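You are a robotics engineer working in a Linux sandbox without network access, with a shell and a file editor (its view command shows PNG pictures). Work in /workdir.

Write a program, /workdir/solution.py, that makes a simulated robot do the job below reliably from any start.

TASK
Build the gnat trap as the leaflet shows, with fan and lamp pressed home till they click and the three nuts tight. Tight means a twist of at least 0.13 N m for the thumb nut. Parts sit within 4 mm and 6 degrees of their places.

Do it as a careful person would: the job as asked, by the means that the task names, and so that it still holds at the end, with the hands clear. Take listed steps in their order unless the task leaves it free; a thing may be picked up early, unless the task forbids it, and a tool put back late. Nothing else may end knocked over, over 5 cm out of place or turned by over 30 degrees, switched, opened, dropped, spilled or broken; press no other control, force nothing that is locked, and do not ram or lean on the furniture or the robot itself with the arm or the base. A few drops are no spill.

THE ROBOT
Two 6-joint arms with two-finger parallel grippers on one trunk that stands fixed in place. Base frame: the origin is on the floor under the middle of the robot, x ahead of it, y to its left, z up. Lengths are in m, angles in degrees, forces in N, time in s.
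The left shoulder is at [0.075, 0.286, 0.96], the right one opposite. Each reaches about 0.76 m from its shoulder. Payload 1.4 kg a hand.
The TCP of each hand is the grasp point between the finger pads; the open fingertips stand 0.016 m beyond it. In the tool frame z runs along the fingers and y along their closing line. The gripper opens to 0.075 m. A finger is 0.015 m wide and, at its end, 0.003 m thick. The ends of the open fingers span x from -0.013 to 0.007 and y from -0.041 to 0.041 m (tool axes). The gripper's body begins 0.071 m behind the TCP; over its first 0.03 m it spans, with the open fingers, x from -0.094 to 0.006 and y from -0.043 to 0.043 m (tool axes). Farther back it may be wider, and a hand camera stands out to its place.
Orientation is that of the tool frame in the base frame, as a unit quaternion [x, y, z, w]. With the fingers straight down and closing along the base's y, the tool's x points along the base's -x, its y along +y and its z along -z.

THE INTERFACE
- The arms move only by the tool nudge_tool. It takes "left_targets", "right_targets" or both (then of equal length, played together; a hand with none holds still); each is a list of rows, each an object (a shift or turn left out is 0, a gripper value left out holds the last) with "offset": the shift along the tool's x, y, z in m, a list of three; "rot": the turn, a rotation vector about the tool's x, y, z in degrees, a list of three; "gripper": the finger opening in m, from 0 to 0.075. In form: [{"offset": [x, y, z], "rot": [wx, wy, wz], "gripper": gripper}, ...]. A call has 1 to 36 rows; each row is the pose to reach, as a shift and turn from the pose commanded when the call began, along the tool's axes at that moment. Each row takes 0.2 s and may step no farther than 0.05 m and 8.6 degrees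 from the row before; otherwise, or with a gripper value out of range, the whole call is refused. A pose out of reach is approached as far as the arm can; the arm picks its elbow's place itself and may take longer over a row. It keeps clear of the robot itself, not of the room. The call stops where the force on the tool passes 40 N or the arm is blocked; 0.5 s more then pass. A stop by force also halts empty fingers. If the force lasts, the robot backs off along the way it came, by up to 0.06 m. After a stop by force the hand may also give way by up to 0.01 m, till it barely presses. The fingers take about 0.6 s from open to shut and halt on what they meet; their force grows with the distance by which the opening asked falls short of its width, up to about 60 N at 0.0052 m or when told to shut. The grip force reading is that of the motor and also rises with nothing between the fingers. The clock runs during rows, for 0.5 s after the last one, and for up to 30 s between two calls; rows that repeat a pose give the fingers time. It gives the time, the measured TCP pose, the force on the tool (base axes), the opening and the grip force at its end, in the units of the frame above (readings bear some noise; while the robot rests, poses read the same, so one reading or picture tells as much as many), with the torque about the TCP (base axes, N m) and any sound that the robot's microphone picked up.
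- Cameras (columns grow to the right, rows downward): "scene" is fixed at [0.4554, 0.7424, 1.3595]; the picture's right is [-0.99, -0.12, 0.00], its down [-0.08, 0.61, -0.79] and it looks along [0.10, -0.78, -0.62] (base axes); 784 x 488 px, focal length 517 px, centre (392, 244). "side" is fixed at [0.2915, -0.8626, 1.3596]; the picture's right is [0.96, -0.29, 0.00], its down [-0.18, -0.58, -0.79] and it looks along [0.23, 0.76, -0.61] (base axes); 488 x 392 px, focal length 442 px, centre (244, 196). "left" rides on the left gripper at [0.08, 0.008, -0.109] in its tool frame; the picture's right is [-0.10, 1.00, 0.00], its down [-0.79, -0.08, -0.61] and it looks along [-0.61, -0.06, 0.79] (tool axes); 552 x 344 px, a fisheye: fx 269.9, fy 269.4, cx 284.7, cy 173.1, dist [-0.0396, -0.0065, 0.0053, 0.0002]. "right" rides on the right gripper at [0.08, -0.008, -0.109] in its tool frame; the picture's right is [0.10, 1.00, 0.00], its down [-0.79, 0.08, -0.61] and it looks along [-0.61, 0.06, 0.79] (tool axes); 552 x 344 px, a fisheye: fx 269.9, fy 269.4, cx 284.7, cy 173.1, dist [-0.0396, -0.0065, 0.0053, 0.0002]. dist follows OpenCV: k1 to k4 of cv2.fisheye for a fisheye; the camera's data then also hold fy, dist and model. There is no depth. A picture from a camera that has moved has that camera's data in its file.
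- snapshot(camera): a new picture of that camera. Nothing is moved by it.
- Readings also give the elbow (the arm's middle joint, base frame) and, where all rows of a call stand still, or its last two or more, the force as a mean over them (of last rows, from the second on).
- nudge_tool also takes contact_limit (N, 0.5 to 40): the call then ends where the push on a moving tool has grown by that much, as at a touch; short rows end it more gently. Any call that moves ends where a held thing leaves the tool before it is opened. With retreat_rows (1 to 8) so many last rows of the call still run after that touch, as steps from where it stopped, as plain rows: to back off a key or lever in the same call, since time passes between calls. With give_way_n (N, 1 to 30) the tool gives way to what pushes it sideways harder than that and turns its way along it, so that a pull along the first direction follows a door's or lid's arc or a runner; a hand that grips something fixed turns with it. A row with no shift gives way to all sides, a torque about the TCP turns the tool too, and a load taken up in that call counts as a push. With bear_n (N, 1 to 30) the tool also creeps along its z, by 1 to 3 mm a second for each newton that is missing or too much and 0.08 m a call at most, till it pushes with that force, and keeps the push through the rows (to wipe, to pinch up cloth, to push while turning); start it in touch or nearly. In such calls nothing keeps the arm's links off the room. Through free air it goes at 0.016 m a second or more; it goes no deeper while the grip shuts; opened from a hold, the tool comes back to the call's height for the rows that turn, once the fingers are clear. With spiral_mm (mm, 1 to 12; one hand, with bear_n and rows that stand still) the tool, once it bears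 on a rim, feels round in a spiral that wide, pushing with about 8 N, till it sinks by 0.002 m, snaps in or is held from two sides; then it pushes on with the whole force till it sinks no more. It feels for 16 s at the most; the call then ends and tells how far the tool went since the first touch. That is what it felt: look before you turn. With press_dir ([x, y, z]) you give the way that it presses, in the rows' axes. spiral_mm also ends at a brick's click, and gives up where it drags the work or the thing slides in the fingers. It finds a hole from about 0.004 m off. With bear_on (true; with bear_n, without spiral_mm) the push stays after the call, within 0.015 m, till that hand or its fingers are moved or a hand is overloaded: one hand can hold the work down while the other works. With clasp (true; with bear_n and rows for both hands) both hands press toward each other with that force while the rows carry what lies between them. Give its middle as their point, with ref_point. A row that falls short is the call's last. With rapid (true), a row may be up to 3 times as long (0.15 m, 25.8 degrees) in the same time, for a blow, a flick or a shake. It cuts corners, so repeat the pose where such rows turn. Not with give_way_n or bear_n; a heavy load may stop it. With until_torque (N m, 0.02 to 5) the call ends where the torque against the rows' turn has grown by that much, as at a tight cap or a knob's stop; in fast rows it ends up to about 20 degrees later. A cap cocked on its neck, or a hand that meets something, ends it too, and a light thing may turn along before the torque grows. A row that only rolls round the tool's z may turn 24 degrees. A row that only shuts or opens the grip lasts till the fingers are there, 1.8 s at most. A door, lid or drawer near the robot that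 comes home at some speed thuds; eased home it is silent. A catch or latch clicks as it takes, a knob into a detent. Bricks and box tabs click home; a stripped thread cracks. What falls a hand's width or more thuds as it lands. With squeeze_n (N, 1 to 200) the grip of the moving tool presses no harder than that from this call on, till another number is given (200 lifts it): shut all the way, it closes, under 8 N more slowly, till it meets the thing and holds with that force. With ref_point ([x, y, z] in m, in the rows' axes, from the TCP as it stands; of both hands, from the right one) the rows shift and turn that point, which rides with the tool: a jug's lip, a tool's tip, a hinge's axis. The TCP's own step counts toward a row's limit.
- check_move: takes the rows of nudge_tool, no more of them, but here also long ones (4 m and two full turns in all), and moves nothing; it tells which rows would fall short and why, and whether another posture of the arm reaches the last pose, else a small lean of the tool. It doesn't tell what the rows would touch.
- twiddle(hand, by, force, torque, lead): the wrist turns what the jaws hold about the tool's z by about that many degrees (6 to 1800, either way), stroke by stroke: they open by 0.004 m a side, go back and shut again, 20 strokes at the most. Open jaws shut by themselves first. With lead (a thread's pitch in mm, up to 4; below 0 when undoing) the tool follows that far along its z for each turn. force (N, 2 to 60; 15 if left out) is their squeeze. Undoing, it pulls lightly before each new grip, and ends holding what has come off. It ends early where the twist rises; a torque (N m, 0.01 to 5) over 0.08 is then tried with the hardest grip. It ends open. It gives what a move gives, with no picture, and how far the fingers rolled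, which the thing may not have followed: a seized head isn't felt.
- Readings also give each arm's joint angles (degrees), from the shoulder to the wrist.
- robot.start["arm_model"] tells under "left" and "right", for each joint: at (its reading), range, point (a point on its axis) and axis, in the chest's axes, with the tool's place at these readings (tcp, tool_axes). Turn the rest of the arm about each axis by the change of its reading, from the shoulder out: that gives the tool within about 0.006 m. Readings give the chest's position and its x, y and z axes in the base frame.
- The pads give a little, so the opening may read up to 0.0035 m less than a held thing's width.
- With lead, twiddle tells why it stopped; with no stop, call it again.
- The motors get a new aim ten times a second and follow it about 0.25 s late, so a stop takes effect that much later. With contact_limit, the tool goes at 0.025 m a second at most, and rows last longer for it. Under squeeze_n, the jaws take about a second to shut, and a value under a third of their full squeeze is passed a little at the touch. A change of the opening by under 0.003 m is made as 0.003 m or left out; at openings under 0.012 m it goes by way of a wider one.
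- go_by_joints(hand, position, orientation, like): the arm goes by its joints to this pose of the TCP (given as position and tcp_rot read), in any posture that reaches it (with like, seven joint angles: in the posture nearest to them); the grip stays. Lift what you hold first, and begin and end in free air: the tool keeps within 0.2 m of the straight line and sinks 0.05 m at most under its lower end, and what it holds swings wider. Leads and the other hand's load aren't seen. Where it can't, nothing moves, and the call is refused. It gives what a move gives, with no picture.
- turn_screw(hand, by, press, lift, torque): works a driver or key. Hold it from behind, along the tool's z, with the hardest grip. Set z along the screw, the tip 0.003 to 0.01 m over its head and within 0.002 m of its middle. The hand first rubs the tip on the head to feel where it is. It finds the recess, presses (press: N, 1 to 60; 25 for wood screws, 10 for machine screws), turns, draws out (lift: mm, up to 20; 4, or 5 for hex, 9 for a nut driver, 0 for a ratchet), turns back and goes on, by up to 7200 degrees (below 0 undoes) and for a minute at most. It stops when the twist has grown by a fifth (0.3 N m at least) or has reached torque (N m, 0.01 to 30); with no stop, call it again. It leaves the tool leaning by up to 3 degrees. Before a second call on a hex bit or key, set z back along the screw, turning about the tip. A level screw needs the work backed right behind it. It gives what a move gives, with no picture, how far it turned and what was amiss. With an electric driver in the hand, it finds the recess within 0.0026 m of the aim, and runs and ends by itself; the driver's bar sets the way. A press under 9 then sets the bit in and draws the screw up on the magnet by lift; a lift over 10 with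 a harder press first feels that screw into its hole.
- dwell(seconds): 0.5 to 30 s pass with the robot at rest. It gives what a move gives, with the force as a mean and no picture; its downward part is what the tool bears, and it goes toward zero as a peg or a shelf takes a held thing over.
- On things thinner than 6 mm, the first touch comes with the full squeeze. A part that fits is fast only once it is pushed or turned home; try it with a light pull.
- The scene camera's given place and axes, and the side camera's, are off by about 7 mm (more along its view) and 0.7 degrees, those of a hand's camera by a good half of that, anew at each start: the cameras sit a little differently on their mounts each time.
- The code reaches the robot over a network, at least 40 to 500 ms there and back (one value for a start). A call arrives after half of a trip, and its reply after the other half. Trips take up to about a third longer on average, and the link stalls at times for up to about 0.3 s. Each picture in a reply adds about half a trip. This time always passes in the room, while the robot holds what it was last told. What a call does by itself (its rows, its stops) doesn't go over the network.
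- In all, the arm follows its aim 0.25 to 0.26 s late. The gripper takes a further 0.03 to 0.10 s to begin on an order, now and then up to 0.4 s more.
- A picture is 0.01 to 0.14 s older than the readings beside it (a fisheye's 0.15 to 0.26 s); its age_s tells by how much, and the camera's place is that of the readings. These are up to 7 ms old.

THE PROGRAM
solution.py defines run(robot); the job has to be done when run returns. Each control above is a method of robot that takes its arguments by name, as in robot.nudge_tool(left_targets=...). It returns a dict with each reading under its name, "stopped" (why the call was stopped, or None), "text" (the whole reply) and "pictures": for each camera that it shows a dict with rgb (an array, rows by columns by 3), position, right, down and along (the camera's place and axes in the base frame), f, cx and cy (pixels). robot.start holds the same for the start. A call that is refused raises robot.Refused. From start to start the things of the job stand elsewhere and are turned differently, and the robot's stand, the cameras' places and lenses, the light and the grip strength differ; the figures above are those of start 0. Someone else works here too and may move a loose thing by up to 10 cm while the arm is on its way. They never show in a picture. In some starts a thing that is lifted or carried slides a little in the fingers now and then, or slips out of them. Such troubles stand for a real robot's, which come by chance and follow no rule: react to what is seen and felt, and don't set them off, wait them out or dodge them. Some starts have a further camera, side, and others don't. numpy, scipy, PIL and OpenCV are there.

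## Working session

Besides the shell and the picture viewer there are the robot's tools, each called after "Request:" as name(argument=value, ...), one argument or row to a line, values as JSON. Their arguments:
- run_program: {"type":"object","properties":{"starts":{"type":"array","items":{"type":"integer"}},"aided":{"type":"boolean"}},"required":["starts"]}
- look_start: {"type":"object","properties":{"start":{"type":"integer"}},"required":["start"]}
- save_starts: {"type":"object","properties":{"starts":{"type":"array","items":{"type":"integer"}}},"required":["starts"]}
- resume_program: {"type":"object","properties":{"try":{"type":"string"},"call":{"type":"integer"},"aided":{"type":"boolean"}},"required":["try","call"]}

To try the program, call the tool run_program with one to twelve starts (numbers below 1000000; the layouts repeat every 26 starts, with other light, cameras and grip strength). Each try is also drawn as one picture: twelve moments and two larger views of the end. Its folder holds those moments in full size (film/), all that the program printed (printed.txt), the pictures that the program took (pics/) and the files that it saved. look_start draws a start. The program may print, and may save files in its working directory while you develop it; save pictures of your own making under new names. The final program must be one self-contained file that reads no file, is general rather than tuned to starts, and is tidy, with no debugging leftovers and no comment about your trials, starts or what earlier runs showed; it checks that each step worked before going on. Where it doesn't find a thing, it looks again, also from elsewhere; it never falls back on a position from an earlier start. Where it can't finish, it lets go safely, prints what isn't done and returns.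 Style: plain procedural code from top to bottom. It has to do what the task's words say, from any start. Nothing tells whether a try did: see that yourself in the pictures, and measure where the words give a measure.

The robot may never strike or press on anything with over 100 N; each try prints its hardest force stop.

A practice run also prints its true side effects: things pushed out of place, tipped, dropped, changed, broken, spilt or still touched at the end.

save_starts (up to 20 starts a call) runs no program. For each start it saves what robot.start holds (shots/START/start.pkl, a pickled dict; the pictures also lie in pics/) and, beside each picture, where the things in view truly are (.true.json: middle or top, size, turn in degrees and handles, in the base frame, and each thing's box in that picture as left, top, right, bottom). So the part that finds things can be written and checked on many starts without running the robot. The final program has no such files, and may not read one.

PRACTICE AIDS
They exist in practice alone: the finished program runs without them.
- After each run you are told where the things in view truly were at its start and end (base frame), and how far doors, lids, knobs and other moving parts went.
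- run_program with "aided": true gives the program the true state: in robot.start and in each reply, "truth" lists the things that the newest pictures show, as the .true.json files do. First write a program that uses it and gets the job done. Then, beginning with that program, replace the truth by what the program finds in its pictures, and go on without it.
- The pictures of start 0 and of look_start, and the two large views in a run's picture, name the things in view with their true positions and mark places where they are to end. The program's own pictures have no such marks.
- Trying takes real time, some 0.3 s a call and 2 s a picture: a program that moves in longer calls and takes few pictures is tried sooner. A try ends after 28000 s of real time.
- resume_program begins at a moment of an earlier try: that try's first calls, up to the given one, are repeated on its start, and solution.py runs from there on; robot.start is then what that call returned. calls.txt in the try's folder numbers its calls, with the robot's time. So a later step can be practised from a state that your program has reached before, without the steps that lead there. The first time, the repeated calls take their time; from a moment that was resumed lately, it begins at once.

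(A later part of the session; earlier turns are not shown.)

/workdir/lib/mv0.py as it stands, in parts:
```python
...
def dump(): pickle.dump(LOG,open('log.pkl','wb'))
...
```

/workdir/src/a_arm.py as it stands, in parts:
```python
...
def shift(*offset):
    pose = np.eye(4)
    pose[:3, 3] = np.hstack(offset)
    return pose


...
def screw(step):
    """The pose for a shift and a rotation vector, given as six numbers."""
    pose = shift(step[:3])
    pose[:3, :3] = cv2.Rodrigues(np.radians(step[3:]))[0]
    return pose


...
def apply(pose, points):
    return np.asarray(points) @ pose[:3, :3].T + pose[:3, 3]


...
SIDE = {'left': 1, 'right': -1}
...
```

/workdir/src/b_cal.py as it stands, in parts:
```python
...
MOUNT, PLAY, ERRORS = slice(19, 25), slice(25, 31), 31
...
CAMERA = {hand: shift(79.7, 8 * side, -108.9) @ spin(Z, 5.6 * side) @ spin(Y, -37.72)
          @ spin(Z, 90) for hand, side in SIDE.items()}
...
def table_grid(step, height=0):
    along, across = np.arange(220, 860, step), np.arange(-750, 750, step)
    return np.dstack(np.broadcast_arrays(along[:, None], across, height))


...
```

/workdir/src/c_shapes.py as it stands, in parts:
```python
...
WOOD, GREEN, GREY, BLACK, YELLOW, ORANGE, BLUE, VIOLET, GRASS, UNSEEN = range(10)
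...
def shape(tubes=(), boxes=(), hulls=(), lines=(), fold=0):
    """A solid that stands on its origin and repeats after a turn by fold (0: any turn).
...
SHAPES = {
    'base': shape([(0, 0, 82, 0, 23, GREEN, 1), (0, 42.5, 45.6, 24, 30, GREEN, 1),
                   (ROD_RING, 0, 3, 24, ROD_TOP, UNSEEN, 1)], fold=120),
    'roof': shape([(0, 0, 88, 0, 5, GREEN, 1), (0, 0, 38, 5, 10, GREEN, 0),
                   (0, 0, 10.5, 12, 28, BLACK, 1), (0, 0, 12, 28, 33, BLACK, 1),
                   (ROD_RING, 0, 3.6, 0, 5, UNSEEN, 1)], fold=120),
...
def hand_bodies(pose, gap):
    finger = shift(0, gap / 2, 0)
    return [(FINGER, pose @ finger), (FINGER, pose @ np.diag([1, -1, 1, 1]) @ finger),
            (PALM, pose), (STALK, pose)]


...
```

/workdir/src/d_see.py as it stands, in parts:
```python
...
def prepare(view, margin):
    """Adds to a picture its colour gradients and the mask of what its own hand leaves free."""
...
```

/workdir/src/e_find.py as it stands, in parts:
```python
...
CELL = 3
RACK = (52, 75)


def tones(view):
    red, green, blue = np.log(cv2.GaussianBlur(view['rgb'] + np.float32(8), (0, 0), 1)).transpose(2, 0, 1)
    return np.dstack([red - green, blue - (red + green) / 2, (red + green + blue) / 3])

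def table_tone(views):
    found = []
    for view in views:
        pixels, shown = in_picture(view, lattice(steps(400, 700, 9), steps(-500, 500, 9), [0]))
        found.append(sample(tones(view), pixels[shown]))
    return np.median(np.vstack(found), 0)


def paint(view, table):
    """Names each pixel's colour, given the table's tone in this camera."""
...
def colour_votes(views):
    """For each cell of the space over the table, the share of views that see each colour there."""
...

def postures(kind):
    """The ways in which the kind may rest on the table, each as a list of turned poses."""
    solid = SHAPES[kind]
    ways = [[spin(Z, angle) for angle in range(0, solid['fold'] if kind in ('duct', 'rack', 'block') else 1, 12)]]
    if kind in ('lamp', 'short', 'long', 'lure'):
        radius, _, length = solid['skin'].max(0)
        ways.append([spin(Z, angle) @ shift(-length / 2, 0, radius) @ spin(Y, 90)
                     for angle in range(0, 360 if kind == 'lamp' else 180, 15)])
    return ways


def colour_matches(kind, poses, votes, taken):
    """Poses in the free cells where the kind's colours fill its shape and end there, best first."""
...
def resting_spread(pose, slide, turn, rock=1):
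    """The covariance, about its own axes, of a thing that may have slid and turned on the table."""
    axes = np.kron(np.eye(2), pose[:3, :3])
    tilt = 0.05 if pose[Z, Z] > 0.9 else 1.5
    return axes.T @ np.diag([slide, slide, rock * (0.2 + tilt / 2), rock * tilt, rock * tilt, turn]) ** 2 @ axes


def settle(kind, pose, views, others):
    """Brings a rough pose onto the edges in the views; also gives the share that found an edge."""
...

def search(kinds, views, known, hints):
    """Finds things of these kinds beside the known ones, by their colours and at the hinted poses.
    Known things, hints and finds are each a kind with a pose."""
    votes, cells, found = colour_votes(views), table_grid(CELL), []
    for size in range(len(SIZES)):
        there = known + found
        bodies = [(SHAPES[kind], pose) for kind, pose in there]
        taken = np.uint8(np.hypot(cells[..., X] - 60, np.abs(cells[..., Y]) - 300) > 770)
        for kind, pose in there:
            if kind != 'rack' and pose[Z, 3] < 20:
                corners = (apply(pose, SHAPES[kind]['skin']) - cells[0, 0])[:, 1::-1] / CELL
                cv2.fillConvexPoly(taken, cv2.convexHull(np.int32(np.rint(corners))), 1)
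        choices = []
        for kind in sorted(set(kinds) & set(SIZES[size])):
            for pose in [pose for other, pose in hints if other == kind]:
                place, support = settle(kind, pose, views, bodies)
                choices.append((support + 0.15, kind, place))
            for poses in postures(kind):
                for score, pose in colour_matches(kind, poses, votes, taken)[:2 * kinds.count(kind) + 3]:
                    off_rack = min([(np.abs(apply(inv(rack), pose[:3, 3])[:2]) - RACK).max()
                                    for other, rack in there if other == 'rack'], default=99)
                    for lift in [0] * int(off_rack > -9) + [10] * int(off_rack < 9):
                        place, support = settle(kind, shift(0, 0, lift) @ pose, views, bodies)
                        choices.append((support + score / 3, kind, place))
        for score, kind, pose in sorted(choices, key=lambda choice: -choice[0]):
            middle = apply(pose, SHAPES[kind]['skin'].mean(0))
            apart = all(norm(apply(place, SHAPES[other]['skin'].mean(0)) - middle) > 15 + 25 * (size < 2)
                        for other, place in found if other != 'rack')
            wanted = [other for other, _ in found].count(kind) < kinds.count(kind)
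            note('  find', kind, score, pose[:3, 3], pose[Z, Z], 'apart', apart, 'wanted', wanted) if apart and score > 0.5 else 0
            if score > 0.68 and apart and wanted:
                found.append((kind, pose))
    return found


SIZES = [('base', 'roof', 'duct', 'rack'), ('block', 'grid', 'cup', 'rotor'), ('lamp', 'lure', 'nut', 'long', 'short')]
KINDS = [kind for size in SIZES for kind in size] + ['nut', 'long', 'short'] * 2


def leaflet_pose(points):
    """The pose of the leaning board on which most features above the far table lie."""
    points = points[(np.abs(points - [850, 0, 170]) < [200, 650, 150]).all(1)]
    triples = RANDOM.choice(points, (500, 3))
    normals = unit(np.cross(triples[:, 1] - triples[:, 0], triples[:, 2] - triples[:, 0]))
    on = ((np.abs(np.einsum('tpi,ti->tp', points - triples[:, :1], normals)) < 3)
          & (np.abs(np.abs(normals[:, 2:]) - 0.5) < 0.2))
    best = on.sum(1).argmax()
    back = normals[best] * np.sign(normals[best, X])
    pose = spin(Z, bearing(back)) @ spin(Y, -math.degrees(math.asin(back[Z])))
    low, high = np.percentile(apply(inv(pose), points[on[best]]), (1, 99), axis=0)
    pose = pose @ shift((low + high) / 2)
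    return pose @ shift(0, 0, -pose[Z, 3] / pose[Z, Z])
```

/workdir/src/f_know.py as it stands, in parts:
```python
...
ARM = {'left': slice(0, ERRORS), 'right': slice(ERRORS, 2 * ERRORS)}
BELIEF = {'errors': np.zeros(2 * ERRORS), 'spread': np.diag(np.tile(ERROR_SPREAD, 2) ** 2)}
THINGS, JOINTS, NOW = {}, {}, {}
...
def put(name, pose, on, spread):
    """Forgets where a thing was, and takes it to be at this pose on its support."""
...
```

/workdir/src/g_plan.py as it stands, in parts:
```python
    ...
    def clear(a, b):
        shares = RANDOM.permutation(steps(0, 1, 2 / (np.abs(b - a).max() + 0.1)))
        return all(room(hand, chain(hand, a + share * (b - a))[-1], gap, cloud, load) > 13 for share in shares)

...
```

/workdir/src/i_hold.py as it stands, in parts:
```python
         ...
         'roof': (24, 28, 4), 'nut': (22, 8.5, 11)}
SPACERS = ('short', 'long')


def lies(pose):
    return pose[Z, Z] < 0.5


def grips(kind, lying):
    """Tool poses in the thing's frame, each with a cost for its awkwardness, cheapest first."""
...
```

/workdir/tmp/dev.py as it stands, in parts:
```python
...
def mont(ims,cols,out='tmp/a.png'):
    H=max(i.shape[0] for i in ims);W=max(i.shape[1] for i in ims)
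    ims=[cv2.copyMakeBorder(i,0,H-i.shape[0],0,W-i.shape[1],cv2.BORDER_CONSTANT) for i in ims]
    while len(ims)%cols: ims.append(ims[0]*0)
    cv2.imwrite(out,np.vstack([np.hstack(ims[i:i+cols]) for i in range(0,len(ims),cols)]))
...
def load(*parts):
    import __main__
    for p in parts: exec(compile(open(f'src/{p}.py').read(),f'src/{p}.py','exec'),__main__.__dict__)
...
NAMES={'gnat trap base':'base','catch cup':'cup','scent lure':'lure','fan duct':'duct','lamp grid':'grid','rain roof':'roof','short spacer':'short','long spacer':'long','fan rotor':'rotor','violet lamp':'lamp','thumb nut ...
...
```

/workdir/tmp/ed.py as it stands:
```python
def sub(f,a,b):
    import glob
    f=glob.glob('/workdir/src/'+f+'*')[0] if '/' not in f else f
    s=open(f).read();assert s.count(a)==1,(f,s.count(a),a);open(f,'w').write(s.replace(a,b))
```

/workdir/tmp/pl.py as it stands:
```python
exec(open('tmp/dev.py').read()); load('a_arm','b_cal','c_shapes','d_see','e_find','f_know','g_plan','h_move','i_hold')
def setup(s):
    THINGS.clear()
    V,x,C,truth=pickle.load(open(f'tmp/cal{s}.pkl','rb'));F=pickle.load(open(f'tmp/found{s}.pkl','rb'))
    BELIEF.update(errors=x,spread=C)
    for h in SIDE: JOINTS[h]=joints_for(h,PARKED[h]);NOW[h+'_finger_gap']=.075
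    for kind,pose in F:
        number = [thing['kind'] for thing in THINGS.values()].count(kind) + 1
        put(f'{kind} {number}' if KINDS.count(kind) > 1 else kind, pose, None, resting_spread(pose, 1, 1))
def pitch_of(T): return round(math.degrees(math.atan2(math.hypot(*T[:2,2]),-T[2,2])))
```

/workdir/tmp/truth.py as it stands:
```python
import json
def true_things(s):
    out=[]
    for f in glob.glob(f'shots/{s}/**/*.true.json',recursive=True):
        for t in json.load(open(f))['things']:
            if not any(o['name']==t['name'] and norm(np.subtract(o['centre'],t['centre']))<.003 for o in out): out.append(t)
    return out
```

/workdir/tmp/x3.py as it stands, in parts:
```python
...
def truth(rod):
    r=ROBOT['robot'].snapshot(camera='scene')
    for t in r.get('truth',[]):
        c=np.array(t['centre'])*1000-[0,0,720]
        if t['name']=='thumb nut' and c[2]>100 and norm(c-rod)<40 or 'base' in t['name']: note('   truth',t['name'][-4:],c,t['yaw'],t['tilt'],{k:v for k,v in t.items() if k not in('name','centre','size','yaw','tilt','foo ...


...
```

```bash
cd /workdir; for s in $(seq 12 23); do cp runs/022_start$s/state0.pkl tmp/s0/$s.pkl; echo "$s $(grep -E 'missing|Error' runs/022_start$s/log.txt | cut -c6-) $(grep '== step' runs/022_start$s/log.txt | cut -c25-)"; done; cat > tmp/chk.py <<'E'
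exec(open('tmp/pl.py').read());exec(open('tmp/truth.py').read())
for d in sys.argv[1:]:
    s=int(d.split('start')[1]);T=pickle.load(open(d+'/state0.pkl','rb'))[3]
    tr=true_things(s%26);out=[]
    L=[l.split() for l in open(d+'/log.txt') if ' find ' in l]
    for t in tr:
        c=np.array(t['centre'])*1000-[0,0,720];k=NAMES[t['name']]
        ds=[apply(v['pose'],np.mean(SHAPES[k]['bounds'],0)*[0,0,1])-c for n,v in T.items() if v['kind']==k]
        e=min(ds,key=norm) if ds else np.array([99,99,99]);out.append((k,e))
    E=np.array([e for k,e in out]);m=np.median(E,0)
    print(s,'median',m.round(0),'outliers',[(k,(e-m).round(0)) for k,e in out if norm(e-m)>5],'low',[(l[2],l[3]) for l in L if l[-1]=='True' and float(l[3])<.85],'rejected',[(l[2],l[3]) for l in L if l[-1]=='False' and float(l[3])>.6])
E
python3 tmp/chk.py runs/022*
```

```text
12 survey missing ['short'] eal 255 cpu 45
13 survey missing [] eal 242 cpu 42
14 survey missing [] eal 272 cpu 44
15 survey missing [] eal 243 cpu 41
16 survey missing [] eal 243 cpu 43
17 survey missing [] eal 270 cpu 44
18 survey missing [] eal 281 cpu 43
19 survey missing [] eal 243 cpu 43
20 survey missing [] eal 268 cpu 40
21 survey missing [] eal 251 cpu 42
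22 survey missing [] eal 249 cpu 42
23 survey missing [] eal 165 cpu 41
12 median [-11.   2.  -0.] outliers [('duct', array([15.,  3., -1.])), ('short', array([-75.,  27., -10.]))] low [('short', '0.63'), ('short', '0.63'), ('short', '0.56')] rejected [('long', '0.75'), ('long', '0.7'), ('long', '0.64'), ('long', '0.61'), ('long', '0.61')]
13 median [-6. -6. -0.] outliers [('cup', array([ 7.,  1., -0.])), ('duct', array([ 12., -17.,  -0.])), ('grid', array([ 9., -4., -0.])), ('roof', array([-6., -4.,  1.])), ('rotor', array([8., 0., 0.])), ('nut', array([-6.,  1., -0.]))] low [] rejected [('short', '0.68'), ('short', '0.66')]
14 median [-10.   1.  -0.] outliers [('duct', array([15.,  2., -0.]))] low [] rejected [('long', '0.71'), ('short', '0.64'), ('long', '0.63')]
15 median [ 4. -7. -0.] outliers [('lure', array([ 6., -1., -0.])), ('duct', array([ 7., 12., -0.])), ('grid', array([ 8., -3., -0.])), ('short', array([-5., -3.,  0.])), ('rotor', array([10.,  0., -0.])), ('lamp', array([ 5., -0., -0.]))] low [] rejected [('long', '0.7'), ('short', '0.66'), ('short', '0.64')]
16 median [-13.   2.  -0.] outliers [('duct', array([ -3., -13.,  -0.])), ('grid', array([-0.,  5., -0.]))] low [('lamp', '0.83')] rejected [('short', '0.65'), ('long', '0.65'), ('nut', '0.63'), ('short', '0.62')]
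17 median [-5.  2. -0.] outliers [('duct', array([-10.,  13.,  -0.]))] low [] rejected [('short', '0.68'), ('short', '0.65')]
18 median [  2. -13.  -1.] outliers [('cup', array([6., 2., 1.])), ('lure', array([9., 4., 0.])), ('duct', array([ 14., -16.,  -0.])), ('grid', array([ 9., -1., -0.])), ('roof', array([-7., -5.,  1.])), ('short', array([4., 5., 0.])), ('rotor', array([7., 1., 0.])), ('lamp', array([ 2., -4., -2.])), ('nut', array([-9., -1.,  1.])), ('nut', array([-8.,  1.,  1.]))] low [('cup', '0.83'), ('lamp', '0.82')] rejected [('long', '0.63')]
19 median [12. 12. -0.] outliers [('cup', array([-8., -1., -0.])), ('lure', array([-5., -4., -1.])), ('duct', array([-23.,   3.,  -0.])), ('grid', array([-15.,   4.,  -1.])), ('short', array([ 7.,  1., -1.])), ('rotor', array([-13.,   2.,  -0.])), ('nut', array([9., 3., 0.])), ('nut', array([7., 2., 0.]))] low [] rejected [('long', '0.71'), ('long', '0.64'), ('short', '0.63'), ('long', '0.63'), ('short', '0.62'), ('short', '0.61')]
20 median [ 0. -7. -0.] outliers [('cup', array([ 6., -0., -1.])), ('lure', array([ 9., -1.,  0.])), ('duct', array([18.,  6., -0.])), ('grid', array([10., -4., -0.])), ('roof', array([-4., -4.,  1.])), ('short', array([-5.,  1.,  0.])), ('rotor', array([10., -1., -0.])), ('nut', array([-7.,  0.,  0.])), ('nut', array([-5.,  2.,  0.]))] low [('lamp', '0.76')] rejected []
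21 median [-16.  -7.  -0.] outliers [('base', array([ 4., -3., -0.])), ('cup', array([ 9.,  1., -0.])), ('lure', array([12., -0.,  0.])), ('duct', array([  7., -19.,  -0.])), ('grid', array([15., -4., -0.])), ('roof', array([-2., -5.,  1.])), ('short', array([-7., -4., -0.])), ('rotor', array([14.,  3.,  0.])), ('nut', array([-6.,  0., -0.])), ('nut', array([-6., -4.,  0.]))] low [('lamp', '0.83')] rejected [('short', '0.62')]
22 median [-2.  0. -0.] outliers [('duct', array([-10.,  -8.,  -0.])), ('grid', array([ 5., -1., -0.])), ('rotor', array([ 5., -2.,  0.]))] low [] rejected [('short', '0.66'), ('long', '0.62')]
23 median [-8. -8. -0.] outliers [('cup', array([ 5.,  1., -0.])), ('lure', array([ 8., -3., -0.])), ('duct', array([-8.,  3., -0.])), ('grid', array([11., -3., -0.])), ('short', array([-5., -5., -0.])), ('rotor', array([ 8., -2.,  0.])), ('nut', array([-6., -3.,  0.])), ('nut', array([-7.,  2.,  0.]))] low [] rejected [('short', '0.68')]
```

```bash
cd /workdir; grep find runs/022_start12/log.txt | cut -c6-100 | grep -E "short|rack|long"; ls runs/022_start12/ runs/022_start12/pics | head -40; (timeout 560 python3 tmp/mock.py 1 2 3 > tmp/o1 2>&1 &) ; python3 - <<'E'
exec(open('tmp/dev.py').read())
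O,P=pickle.load(open('runs/022_start12/over.pkl','rb'))
ks=sorted(P);mont([cv2.imdecode(P[k],1) for k in [ks[i] for i in (9,13,14,15,16,17)]],2)
E
```

```text
  find rack 1.04 [ 352.3 -243.7   -0.2] 1.0 apart True wanted True
  find rack 0.52 [345.3 -83.8  -0.8] 1.0 apart True wanted False
  find short 1.0 [ 265.7 -172.1   -0.5] 1.0 apart True wanted True
  find long 1.0 [ 383.6 -293.1   10.1] 1.0 apart True wanted True
  find short 0.95 [635.  -78.7  -0.6] 1.0 apart True wanted True
  find long 0.94 [ 381.3 -193.2   10. ] 1.0 apart True wanted True
  find long 0.89 [ 382.6 -243.1   10. ] 1.0 apart True wanted True
  find long 0.75 [ 317.9 -742.8    6.1] -0.01 apart True wanted False
  find long 0.7 [241.3 315.2   5.4] -0.06 apart True wanted False
  find long 0.64 [ 590.5 -742.     6.7] -0.0 apart True wanted False
  find short 0.63 [509.8 269.8   5.9] -0.06 apart True wanted True
  find short 0.63 [ 782.1 -292.1    6.1] -0.04 apart True wanted True
  find long 0.61 [ 428.6 -741.6    6.9] -0.01 apart True wanted False
  find long 0.61 [ 346.3 -742.9    6.2] 0.0 apart True wanted False
  find long 0.57 [ 243.9 -403.8    6.4] -0.07 apart True wanted False
  find short 0.56 [251.9 391.7   7.5] 0.05 apart True wanted True
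  find long 0.55 [714.5 629.1   5.4] -0.01 apart True wanted False
  find long 0.54 [ 238.6 -355.4   -0.1] 1.0 apart True wanted False
  find long 0.53 [ 242.9 -327.9   -0. ] 1.0 apart True wanted False
  find long 0.52 [242.  364.9  -0.1] 1.0 apart True wanted False
  find long 0.51 [ 242.9 -328.    -0. ] 1.0 apart True wanted False
runs/022_start12/:
cal40.pkl
calls.txt
film
film.png
log.txt
over.pkl
pics
printed.txt
solution.py
state0.pkl

runs/022_start12/pics:
000_left.json
000_left.png
000_right.json
000_right.png
000_scene.json
000_scene.png
000_side.json
000_side.png
005_left.json
005_left.png
008_left.json
008_left.png
010_left.json
010_left.png
013_left.json
013_left.png
015_left.json
015_left.png
018_left.json
018_left.png
020_left.json
020_left.png
023_left.json
023_left.png
025_left.json
025_left.png
029_right.json
```

View /workdir/tmp/a.png

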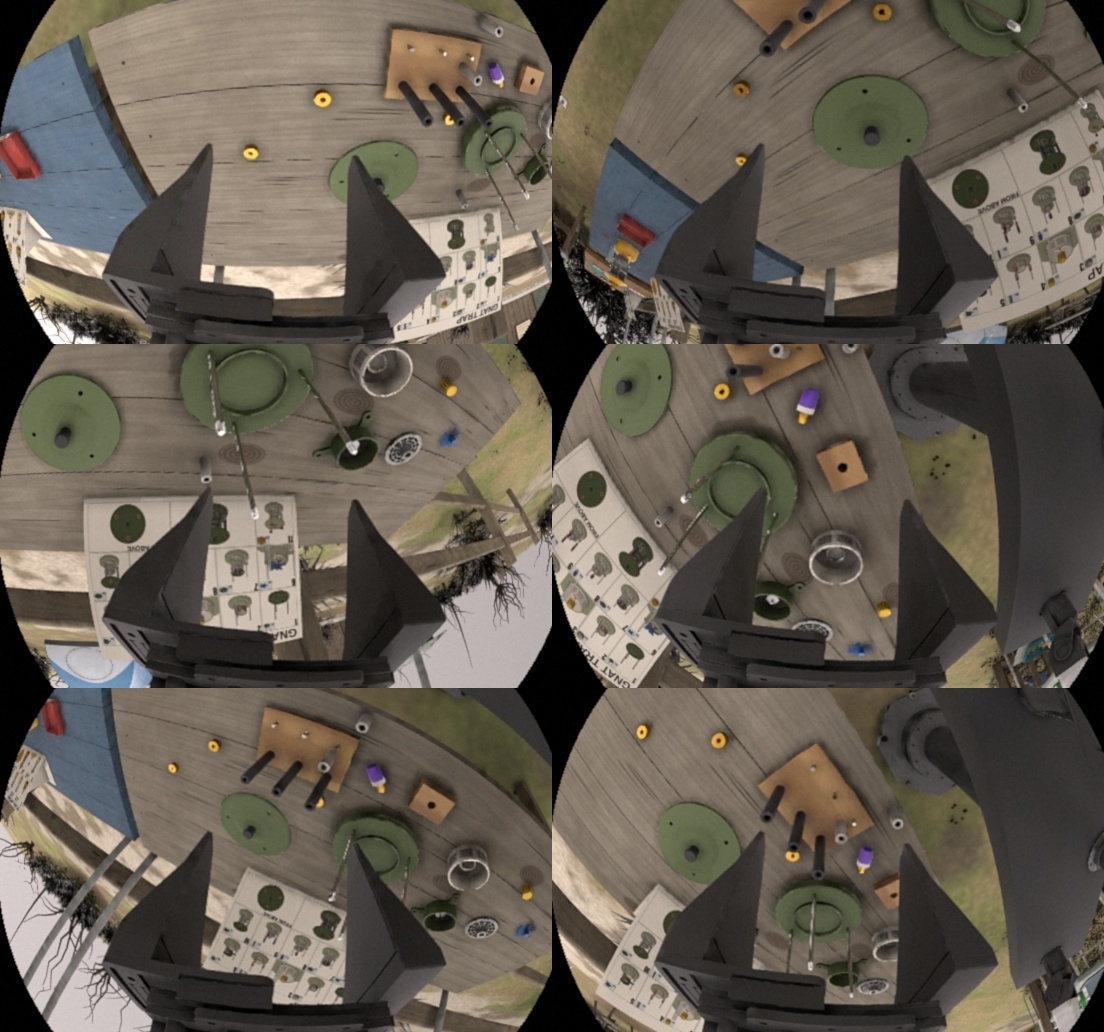

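```bash
cd /workdir; cat > tmp/sv.py <<'E'
exec(open('/workdir/tmp/pl.py').read())
def note(*a): pass
def views_of(d,n=40):
    d=glob.glob('/workdir/runs/'+d)[0]
    O,P=pickle.load(open(d+'/over.pkl','rb'));V,(errors,spread,points)=pickle.load(open(f'{d}/cal{n}.pkl','rb'))
    ks=[k for k in sorted(P) if k<=n][-len(V):]
    for v,k in zip(V,ks):
        v['rgb']=cv2.imdecode(P[k],1)[...,::-1].copy()
        v['own']=hand_bodies(v['pose']@inv(CAMERA[v['hand']]@screw(errors[ARM[v['hand']]][MOUNT])),75)[:3];prepare(v,2)
    for h in SIDE:
        own=[v for v in V if v['hand']==h];t=table_tone(own)
        for v in own: paint(v,t)
    return V,errors,spread,points
PAL=np.uint8([(90,110,130),(0,120,0),(220,220,220),(0,0,0),(0,220,255),(0,128,255),(255,80,0),(200,0,200),(100,200,120)])
E
cat > tmp/t.py <<'E'
exec(open('tmp/sv.py').read())
V,e,sp,pts=views_of('022_start12')
votes=colour_votes(V);taken=np.zeros(votes.shape[2:],np.uint8)
for poses in postures('short')[:1]:
    for sc,p in colour_matches('short',poses,votes,taken)[:25]: print(round(float(sc),2),p[:3,3])
print(settle('short',shift(341,-199,10),V,[]))
mont([x for i in (9,15,16,17) for x in (V[i]['rgb'][...,::-1],PAL[V[i]['colours']])],2)
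E
python3 tmp/t.py
```

```text
0.57 [ 265. -174.    0.]
0.49 [ 853. -282.    0.]
0.48 [853. -27.   0.]
0.45 [640. -78.   0.]
0.43 [853.  75.   0.]
0.42 [ 853. -216.    0.]
0.41 [853. -69.   0.]
0.41 [853. -66.   0.]
0.37 [ 853. -144.    0.]
0.36 [556. 165.   0.]
0.35 [ 229. -237.    0.]
0.34 [853. 120.   0.]
0.31 [226. 261.   0.]
0.3 [838.  27.   0.]
0.27 [ 583. -303.    0.]
0.25 [385.  75.   0.]
0.25 [376. 135.   0.]
0.24 [ 250. -345.    0.]
0.24 [496. 312.   0.]
0.22 [424.  78.   0.]
0.22 [445. 105.   0.]
0.22 [232. 414.   0.]
0.21 [751. 117.   0.]
0.21 [ 757. -162.    0.]
0.2 [559. 267.   0.]
(array([[   1.  ,   -0.  ,   -0.  ,  341.57],
       [   0.  ,    1.  ,    0.  , -198.96],
       [   0.  ,   -0.  ,    1.  ,    9.75],
       [   0.  ,    0.  ,    0.  ,    1.  ]]), np.float64(0.8767123287671232))
```

View /workdir/tmp/a.png

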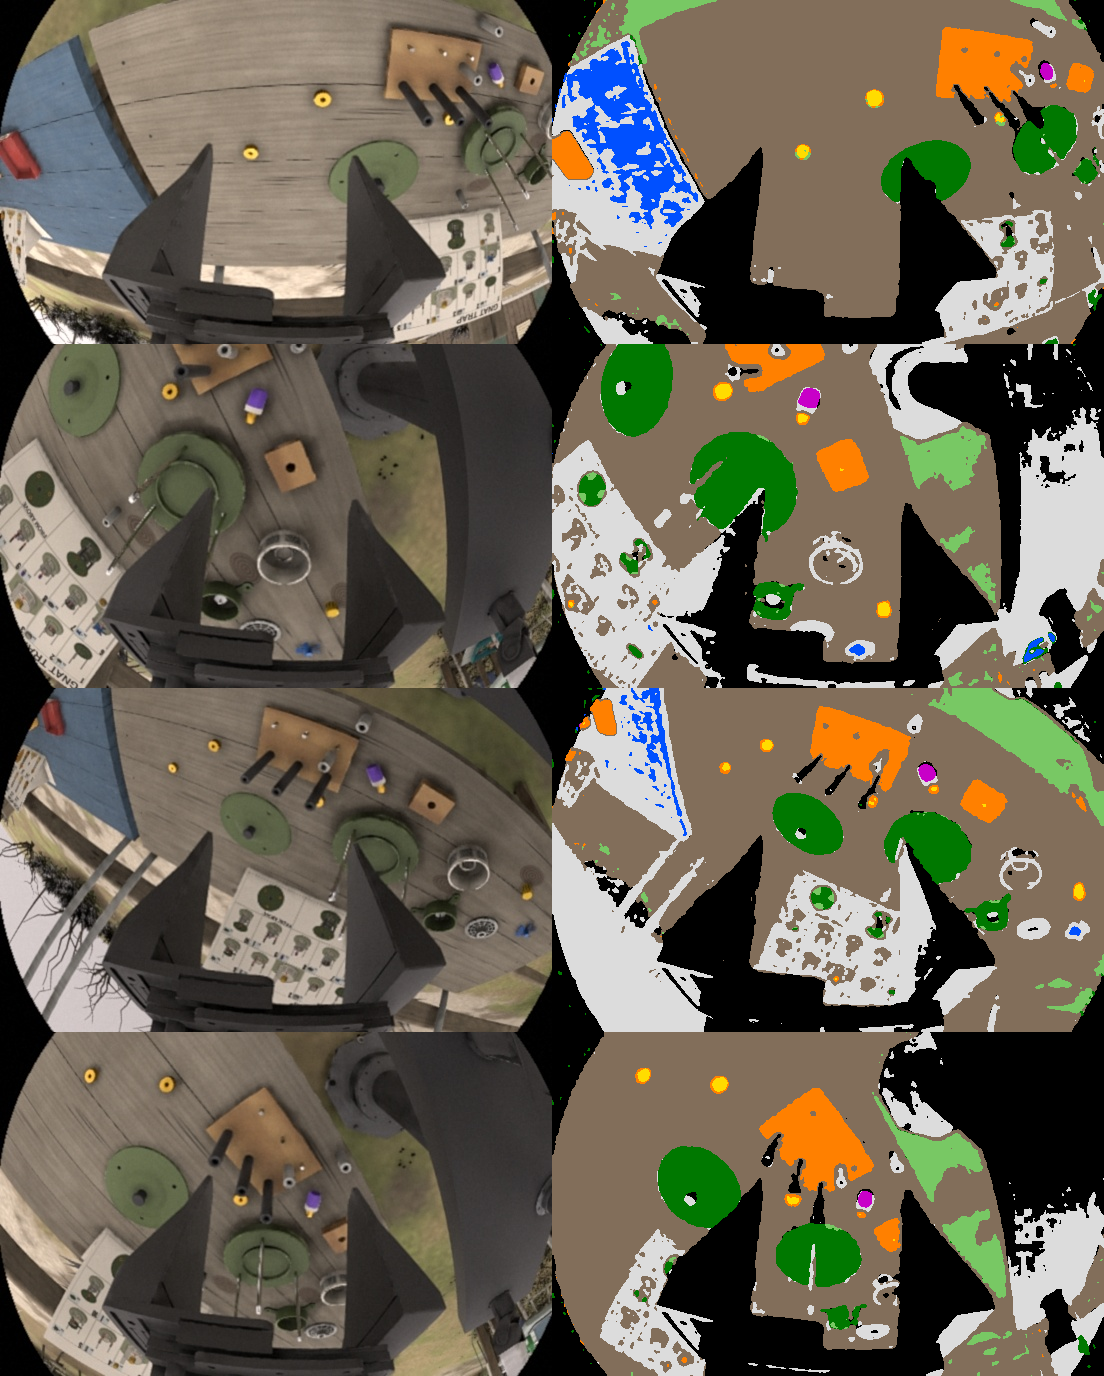

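```bash
cd /workdir; python3 - <<'E'
exec(open('tmp/ed.py').read())
s=open('src/e_find.py').read()
i=s.index('def search(');j=s.index('def leaflet_pose')
s=s[:i]+'''def search(kinds, views, known, hints):
    """Finds things of these kinds beside the known ones, by their colours and at the hinted poses.
    Known things, hints and finds are each a kind with a pose."""
    def wanted(kind):
        return [other for other, _ in found].count(kind) < kinds.count(kind)

    def take(kind, pose):
        apart = [norm(apply(place, SHAPES[other]['skin'].mean(0)) - apply(pose, SHAPES[kind]['skin'].mean(0)))
                 for other, place in found if other != 'rack']
        if wanted(kind) and min(apart, default=99) > (15 if kind in SIZES[-1] else 40):
            found.append((kind, pose))

    def off_rack(points):
        racks = [pose for kind, pose in found if kind == 'rack'] or [shift(0, 0, 0)]
        return (np.abs(apply(inv(racks[0]), points)[..., :2]) - RACK).max(-1)

    votes, cells, found = colour_votes(views), table_grid(CELL), []
    for size in SIZES:
        bodies, doubtful = [(SHAPES[kind], pose) for kind, pose in known + found], []
        taken = np.uint8(np.hypot(cells[..., X] - 60, np.abs(cells[..., Y]) - 300) > 770)
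        for kind, pose in known + found:
            if kind != 'rack' and pose[Z, 3] < 20:
                corners = (apply(pose, SHAPES[kind]['skin']) - cells[0, 0])[:, 1::-1] / CELL
                cv2.fillConvexPoly(taken, cv2.convexHull(np.int32(np.rint(corners))), 1)
        if size is SIZES[-1]:
            # Against the orange rack, grey looks like wood.
            votes[GREY] += votes[WOOD] * (off_rack(cells) < 0)
        for kind in filter(wanted, size):
            trials = [(0.45, pose) for other, pose in hints if other == kind]
            matches = [match for poses in postures(kind) for match in colour_matches(kind, poses, votes, taken)]
            for score, pose in sorted(matches, key=lambda match: -match[0])[:4 + 10 * kinds.count(kind)]:
                off = off_rack(pose[:3, 3])
                trials += [(score, pose)] * int(off > -9) + [(score, shift(0, 0, 10) @ pose)] * int(off < 9)
            for score, pose in trials:
                if wanted(kind):
                    pose, support = settle(kind, pose, views, bodies)
                    # The gaps between the planks look much like lying spacers.
                    score = support + score / 3 - 0.1 * (kind in SPACERS and lies(pose))
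                    note('  find', kind, score, pose[:3, 3], pose[Z, Z]) if score > 0.55 else 0
                    if score > 0.85:
                        take(kind, pose)
                    elif score > 0.68:
                        doubtful.append((score, kind, pose))
        for _, kind, pose in sorted(doubtful, key=lambda find: -find[0]):
            take(kind, pose)
    return found


'''+s[j:]
s=s.replace("RACK = (52, 75)\n","""RACK = (52, 75)
SIZES = [('base', 'roof', 'duct', 'rack'), ('block', 'grid', 'cup', 'rotor'),
         ('lamp', 'lure', 'nut', 'long', 'short')]
KINDS = [kind for size in SIZES for kind in size] + ['nut', 'long', 'short'] * 2
SPACERS = ('short', 'long')
""")
s=s.replace('''def postures(kind):''','''def lies(pose):
    return pose[Z, Z] < 0.5


def postures(kind):''')
open('src/e_find.py','w').write(s)
sub('i_','''SPACERS = ('short', 'long')


def lies(pose):
    return pose[Z, Z] < 0.5
''','')
E
cat > tmp/t.py <<'E'
exec(open('tmp/sv.py').read())
for s in sys.argv[1:]:
    V,e,sp,pts=views_of('022_start'+s);L=[]
    note=lambda *a:L.append((a[1],round(float(a[2]),2)))
    t0=time.time();F=search(KINDS,V,[('leaflet',leaflet_pose(pts))],[])
    print(s,len(F),round(time.time()-t0),[l for l in L if l[1]<.85])
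    if s=='12':
        st=list(pickle.load(open('tmp/s0/12.pkl','rb')));BELIEF.update(errors=e,spread=sp);THINGS.clear()
        for k,p in [('leaflet',leaflet_pose(pts))]+F: put(f'{k} {len(THINGS)}' if KINDS.count(k)>1 else k,p,None,resting_spread(p,1,1))
        st[2],st[3]=BELIEF,THINGS;pickle.dump(st,open('tmp/s0/12.pkl','wb'))
E
python3 tmp/t.py 12 13 14 17 19 20; cat tmp/o1
```

```text
12 19 14 [('lamp', 0.61), ('lamp', 0.59), ('nut', 0.67), ('long', 0.84), ('long', 0.64)]
13 19 7 [('cup', 0.64), ('nut', 0.7)]
14 19 8 [('nut', 0.66)]
17 19 11 [('lamp', 0.83), ('lamp', 0.64), ('lamp', 0.57), ('lamp', 0.59), ('lamp', 0.56), ('nut', 0.72), ('short', 0.56)]
19 19 8 [('cup', 0.6), ('nut', 0.77), ('long', 0.56), ('long', 0.6), ('short', 0.78)]
20 19 10 [('cup', 0.59), ('lamp', 0.74), ('lamp', 0.55), ('lure', 0.69), ('nut', 0.64), ('long', 0.65)]
1 calls 0 t 0 cpu 0 
2 calls 0 t 0 cpu 0 
3 calls 0 t 0 cpu 0 
```

```bash
cd /workdir && ls && wc -l src/*.py && python3 tmp/build.py 99 && cat tmp/build.py && cat tmp/hooks.py
```

```text
lib
old1
pics
runs
shots
solution.py
src
start0
tmp
  118 src/a_arm.py
  145 src/b_cal.py
  154 src/c_shapes.py
  108 src/d_see.py
  178 src/e_find.py
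  118 src/f_know.py
  118 src/g_plan.py
  187 src/h_move.py
  161 src/i_hold.py
  281 src/j_task.py
   72 src/k_run.py
 1640 total
import sys,glob,base64,zlib,pickle
# build.py LAST [state.pkl] [extra.py]
src='\n\n'.join(open(f).read().strip('\n')+'\n' for f in sorted(glob.glob('/workdir/src/*.py')))
state=[a for a in sys.argv[2:] if a.endswith('.pkl')];extra=[a for a in sys.argv[2:] if a.endswith('.py')]
b=base64.b64encode(zlib.compress(open(state[0],'rb').read())).decode() if state else ''
if state: print('call',pickle.load(open(state[0],'rb'))[1])
out=src+''.join(open(e).read() for e in extra)+f'\nLAST={sys.argv[1]}\nSTATE={b!r}\n'+open('/workdir/tmp/hooks.py').read()
compile(out,'s','exec');open('/workdir/solution.py','w').write(out)
# ---- development hooks
import pickle,base64,zlib,time as _time,traceback
np.set_printoptions(precision=1,suppress=True,linewidth=200)
DEV={'n':0,'over':[],'pics':{},'t0':_time.time(),'fits':[]}
def note(*a):
    with open('log.txt','a') as f: print('%4d'%DEV['n'],*[round(float(x),2) if isinstance(x,(float,np.floating)) else x for x in a],file=f)
class Spy:
    def __init__(s,r): s.r=r;s.start=r.start;s.Refused=r.Refused
    def __getattr__(s,k):
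        def call(**a):
            r=getattr(s.r,k)(**a);DEV['n']+=1
            if k!='snapshot':
                h='left' if 'left_targets' in a else 'right'
                extra={x:y for x,y in a.items() if 'targets' not in x}
                words=[l for l in r['text'].split('\n') if not l.startswith(('left','right','time','chest'))]
                note('  .',h[0],len(a.get(h+'_targets',[])),'t%.0f'%r['time'],'z%.1f'%(r[h+'_position'][2]*1000-720),'F',np.array(r[h+'_wrist_force']),'T%.2f'%r[h+'_torque'][2],'gap%.1f/%.0f'%(r[h+'_finger_gap']*1000,r[h+'_finger_force']),*extra.values(),' '.join(words)[:300])
            elif 'pictures' in r:
                DEV['pics'][DEV['n']]=cv2.imencode('.jpg',r['pictures'][a['camera']]['rgb'][...,::-1],[1,95])[1]
            return r
        return call
_fit=fit
def fit(solid,pose,spread,views,others):
    r=_fit(solid,pose,spread,views,others);DEV['fits']=DEV['fits'][-3:]+[(r,spread,others)];return r
_measure=measure
def measure(view,name):
    DEV['fits']=[];before=place_of(name);r=_measure(view,name)
    view['pose']=true_camera(view['hand'],JOINTS[view['hand']],BELIEF['errors'][ARM[view['hand']]]);out=[]
    for (M,b,sup,n),sp,others in DEV['fits']:
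        u=np.linalg.solve(np.eye(6)+M@sp,b);out+=['%.2f'%sup,n,sp@u,'chi %.0f'%(u@sp@u)]
    note('  see',view['hand'][0],name.replace(' ',''),r,*out)
    DEV['over'].append((DEV['n'],view['hand'],name,visible_edges(view,solid_of(name),place_of(name),others)[0].astype(np.float16),view['pose'],place_of(name),place_of(view['hand']),gap_of(view['hand']),before,DEV['fits'][0][1]))
    return r
_calibrate=calibrate
def calibrate(views):
    r=_calibrate(views);pickle.dump(([{k:v for k,v in w.items() if k not in('rgb','free','slopes','own')} for w in views],r),open(f"cal{DEV['n']}.pkl",'wb'));return r
def checkpoint(k):
    note('== step',k,STEPS[k][0],'real %.0f cpu %.0f'%(_time.time()-DEV['t0'],_time.process_time()))
    pickle.dump((k,DEV['n'],BELIEF,THINGS,JOINTS,{a:b for a,b in NOW.items() if a not in('pictures','truth')},AIM,LAG,GROUND),open(f'state{k}.pkl','wb'))
    return k>=LAST
def restore():
    if not STATE: return 0,False
    k,DEV['n'],*ds,ground=pickle.loads(zlib.decompress(base64.b64decode(STATE)))
    for d,e in zip((BELIEF,THINGS,JOINTS,NOW,AIM,LAG),ds): d.update(e)
    GROUND.extend(ground)
    return k,True
_run=run
def run(robot):
    try: _run(Spy(robot))
    except Exception: note(traceback.format_exc()[-1200:]);print(traceback.format_exc()[-200:])
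    note('== end real %.0f cpu %.0f'%(_time.time()-DEV['t0'],_time.process_time()))
    pickle.dump((DEV['over'],DEV['pics']),open('over.pkl','wb'))
```

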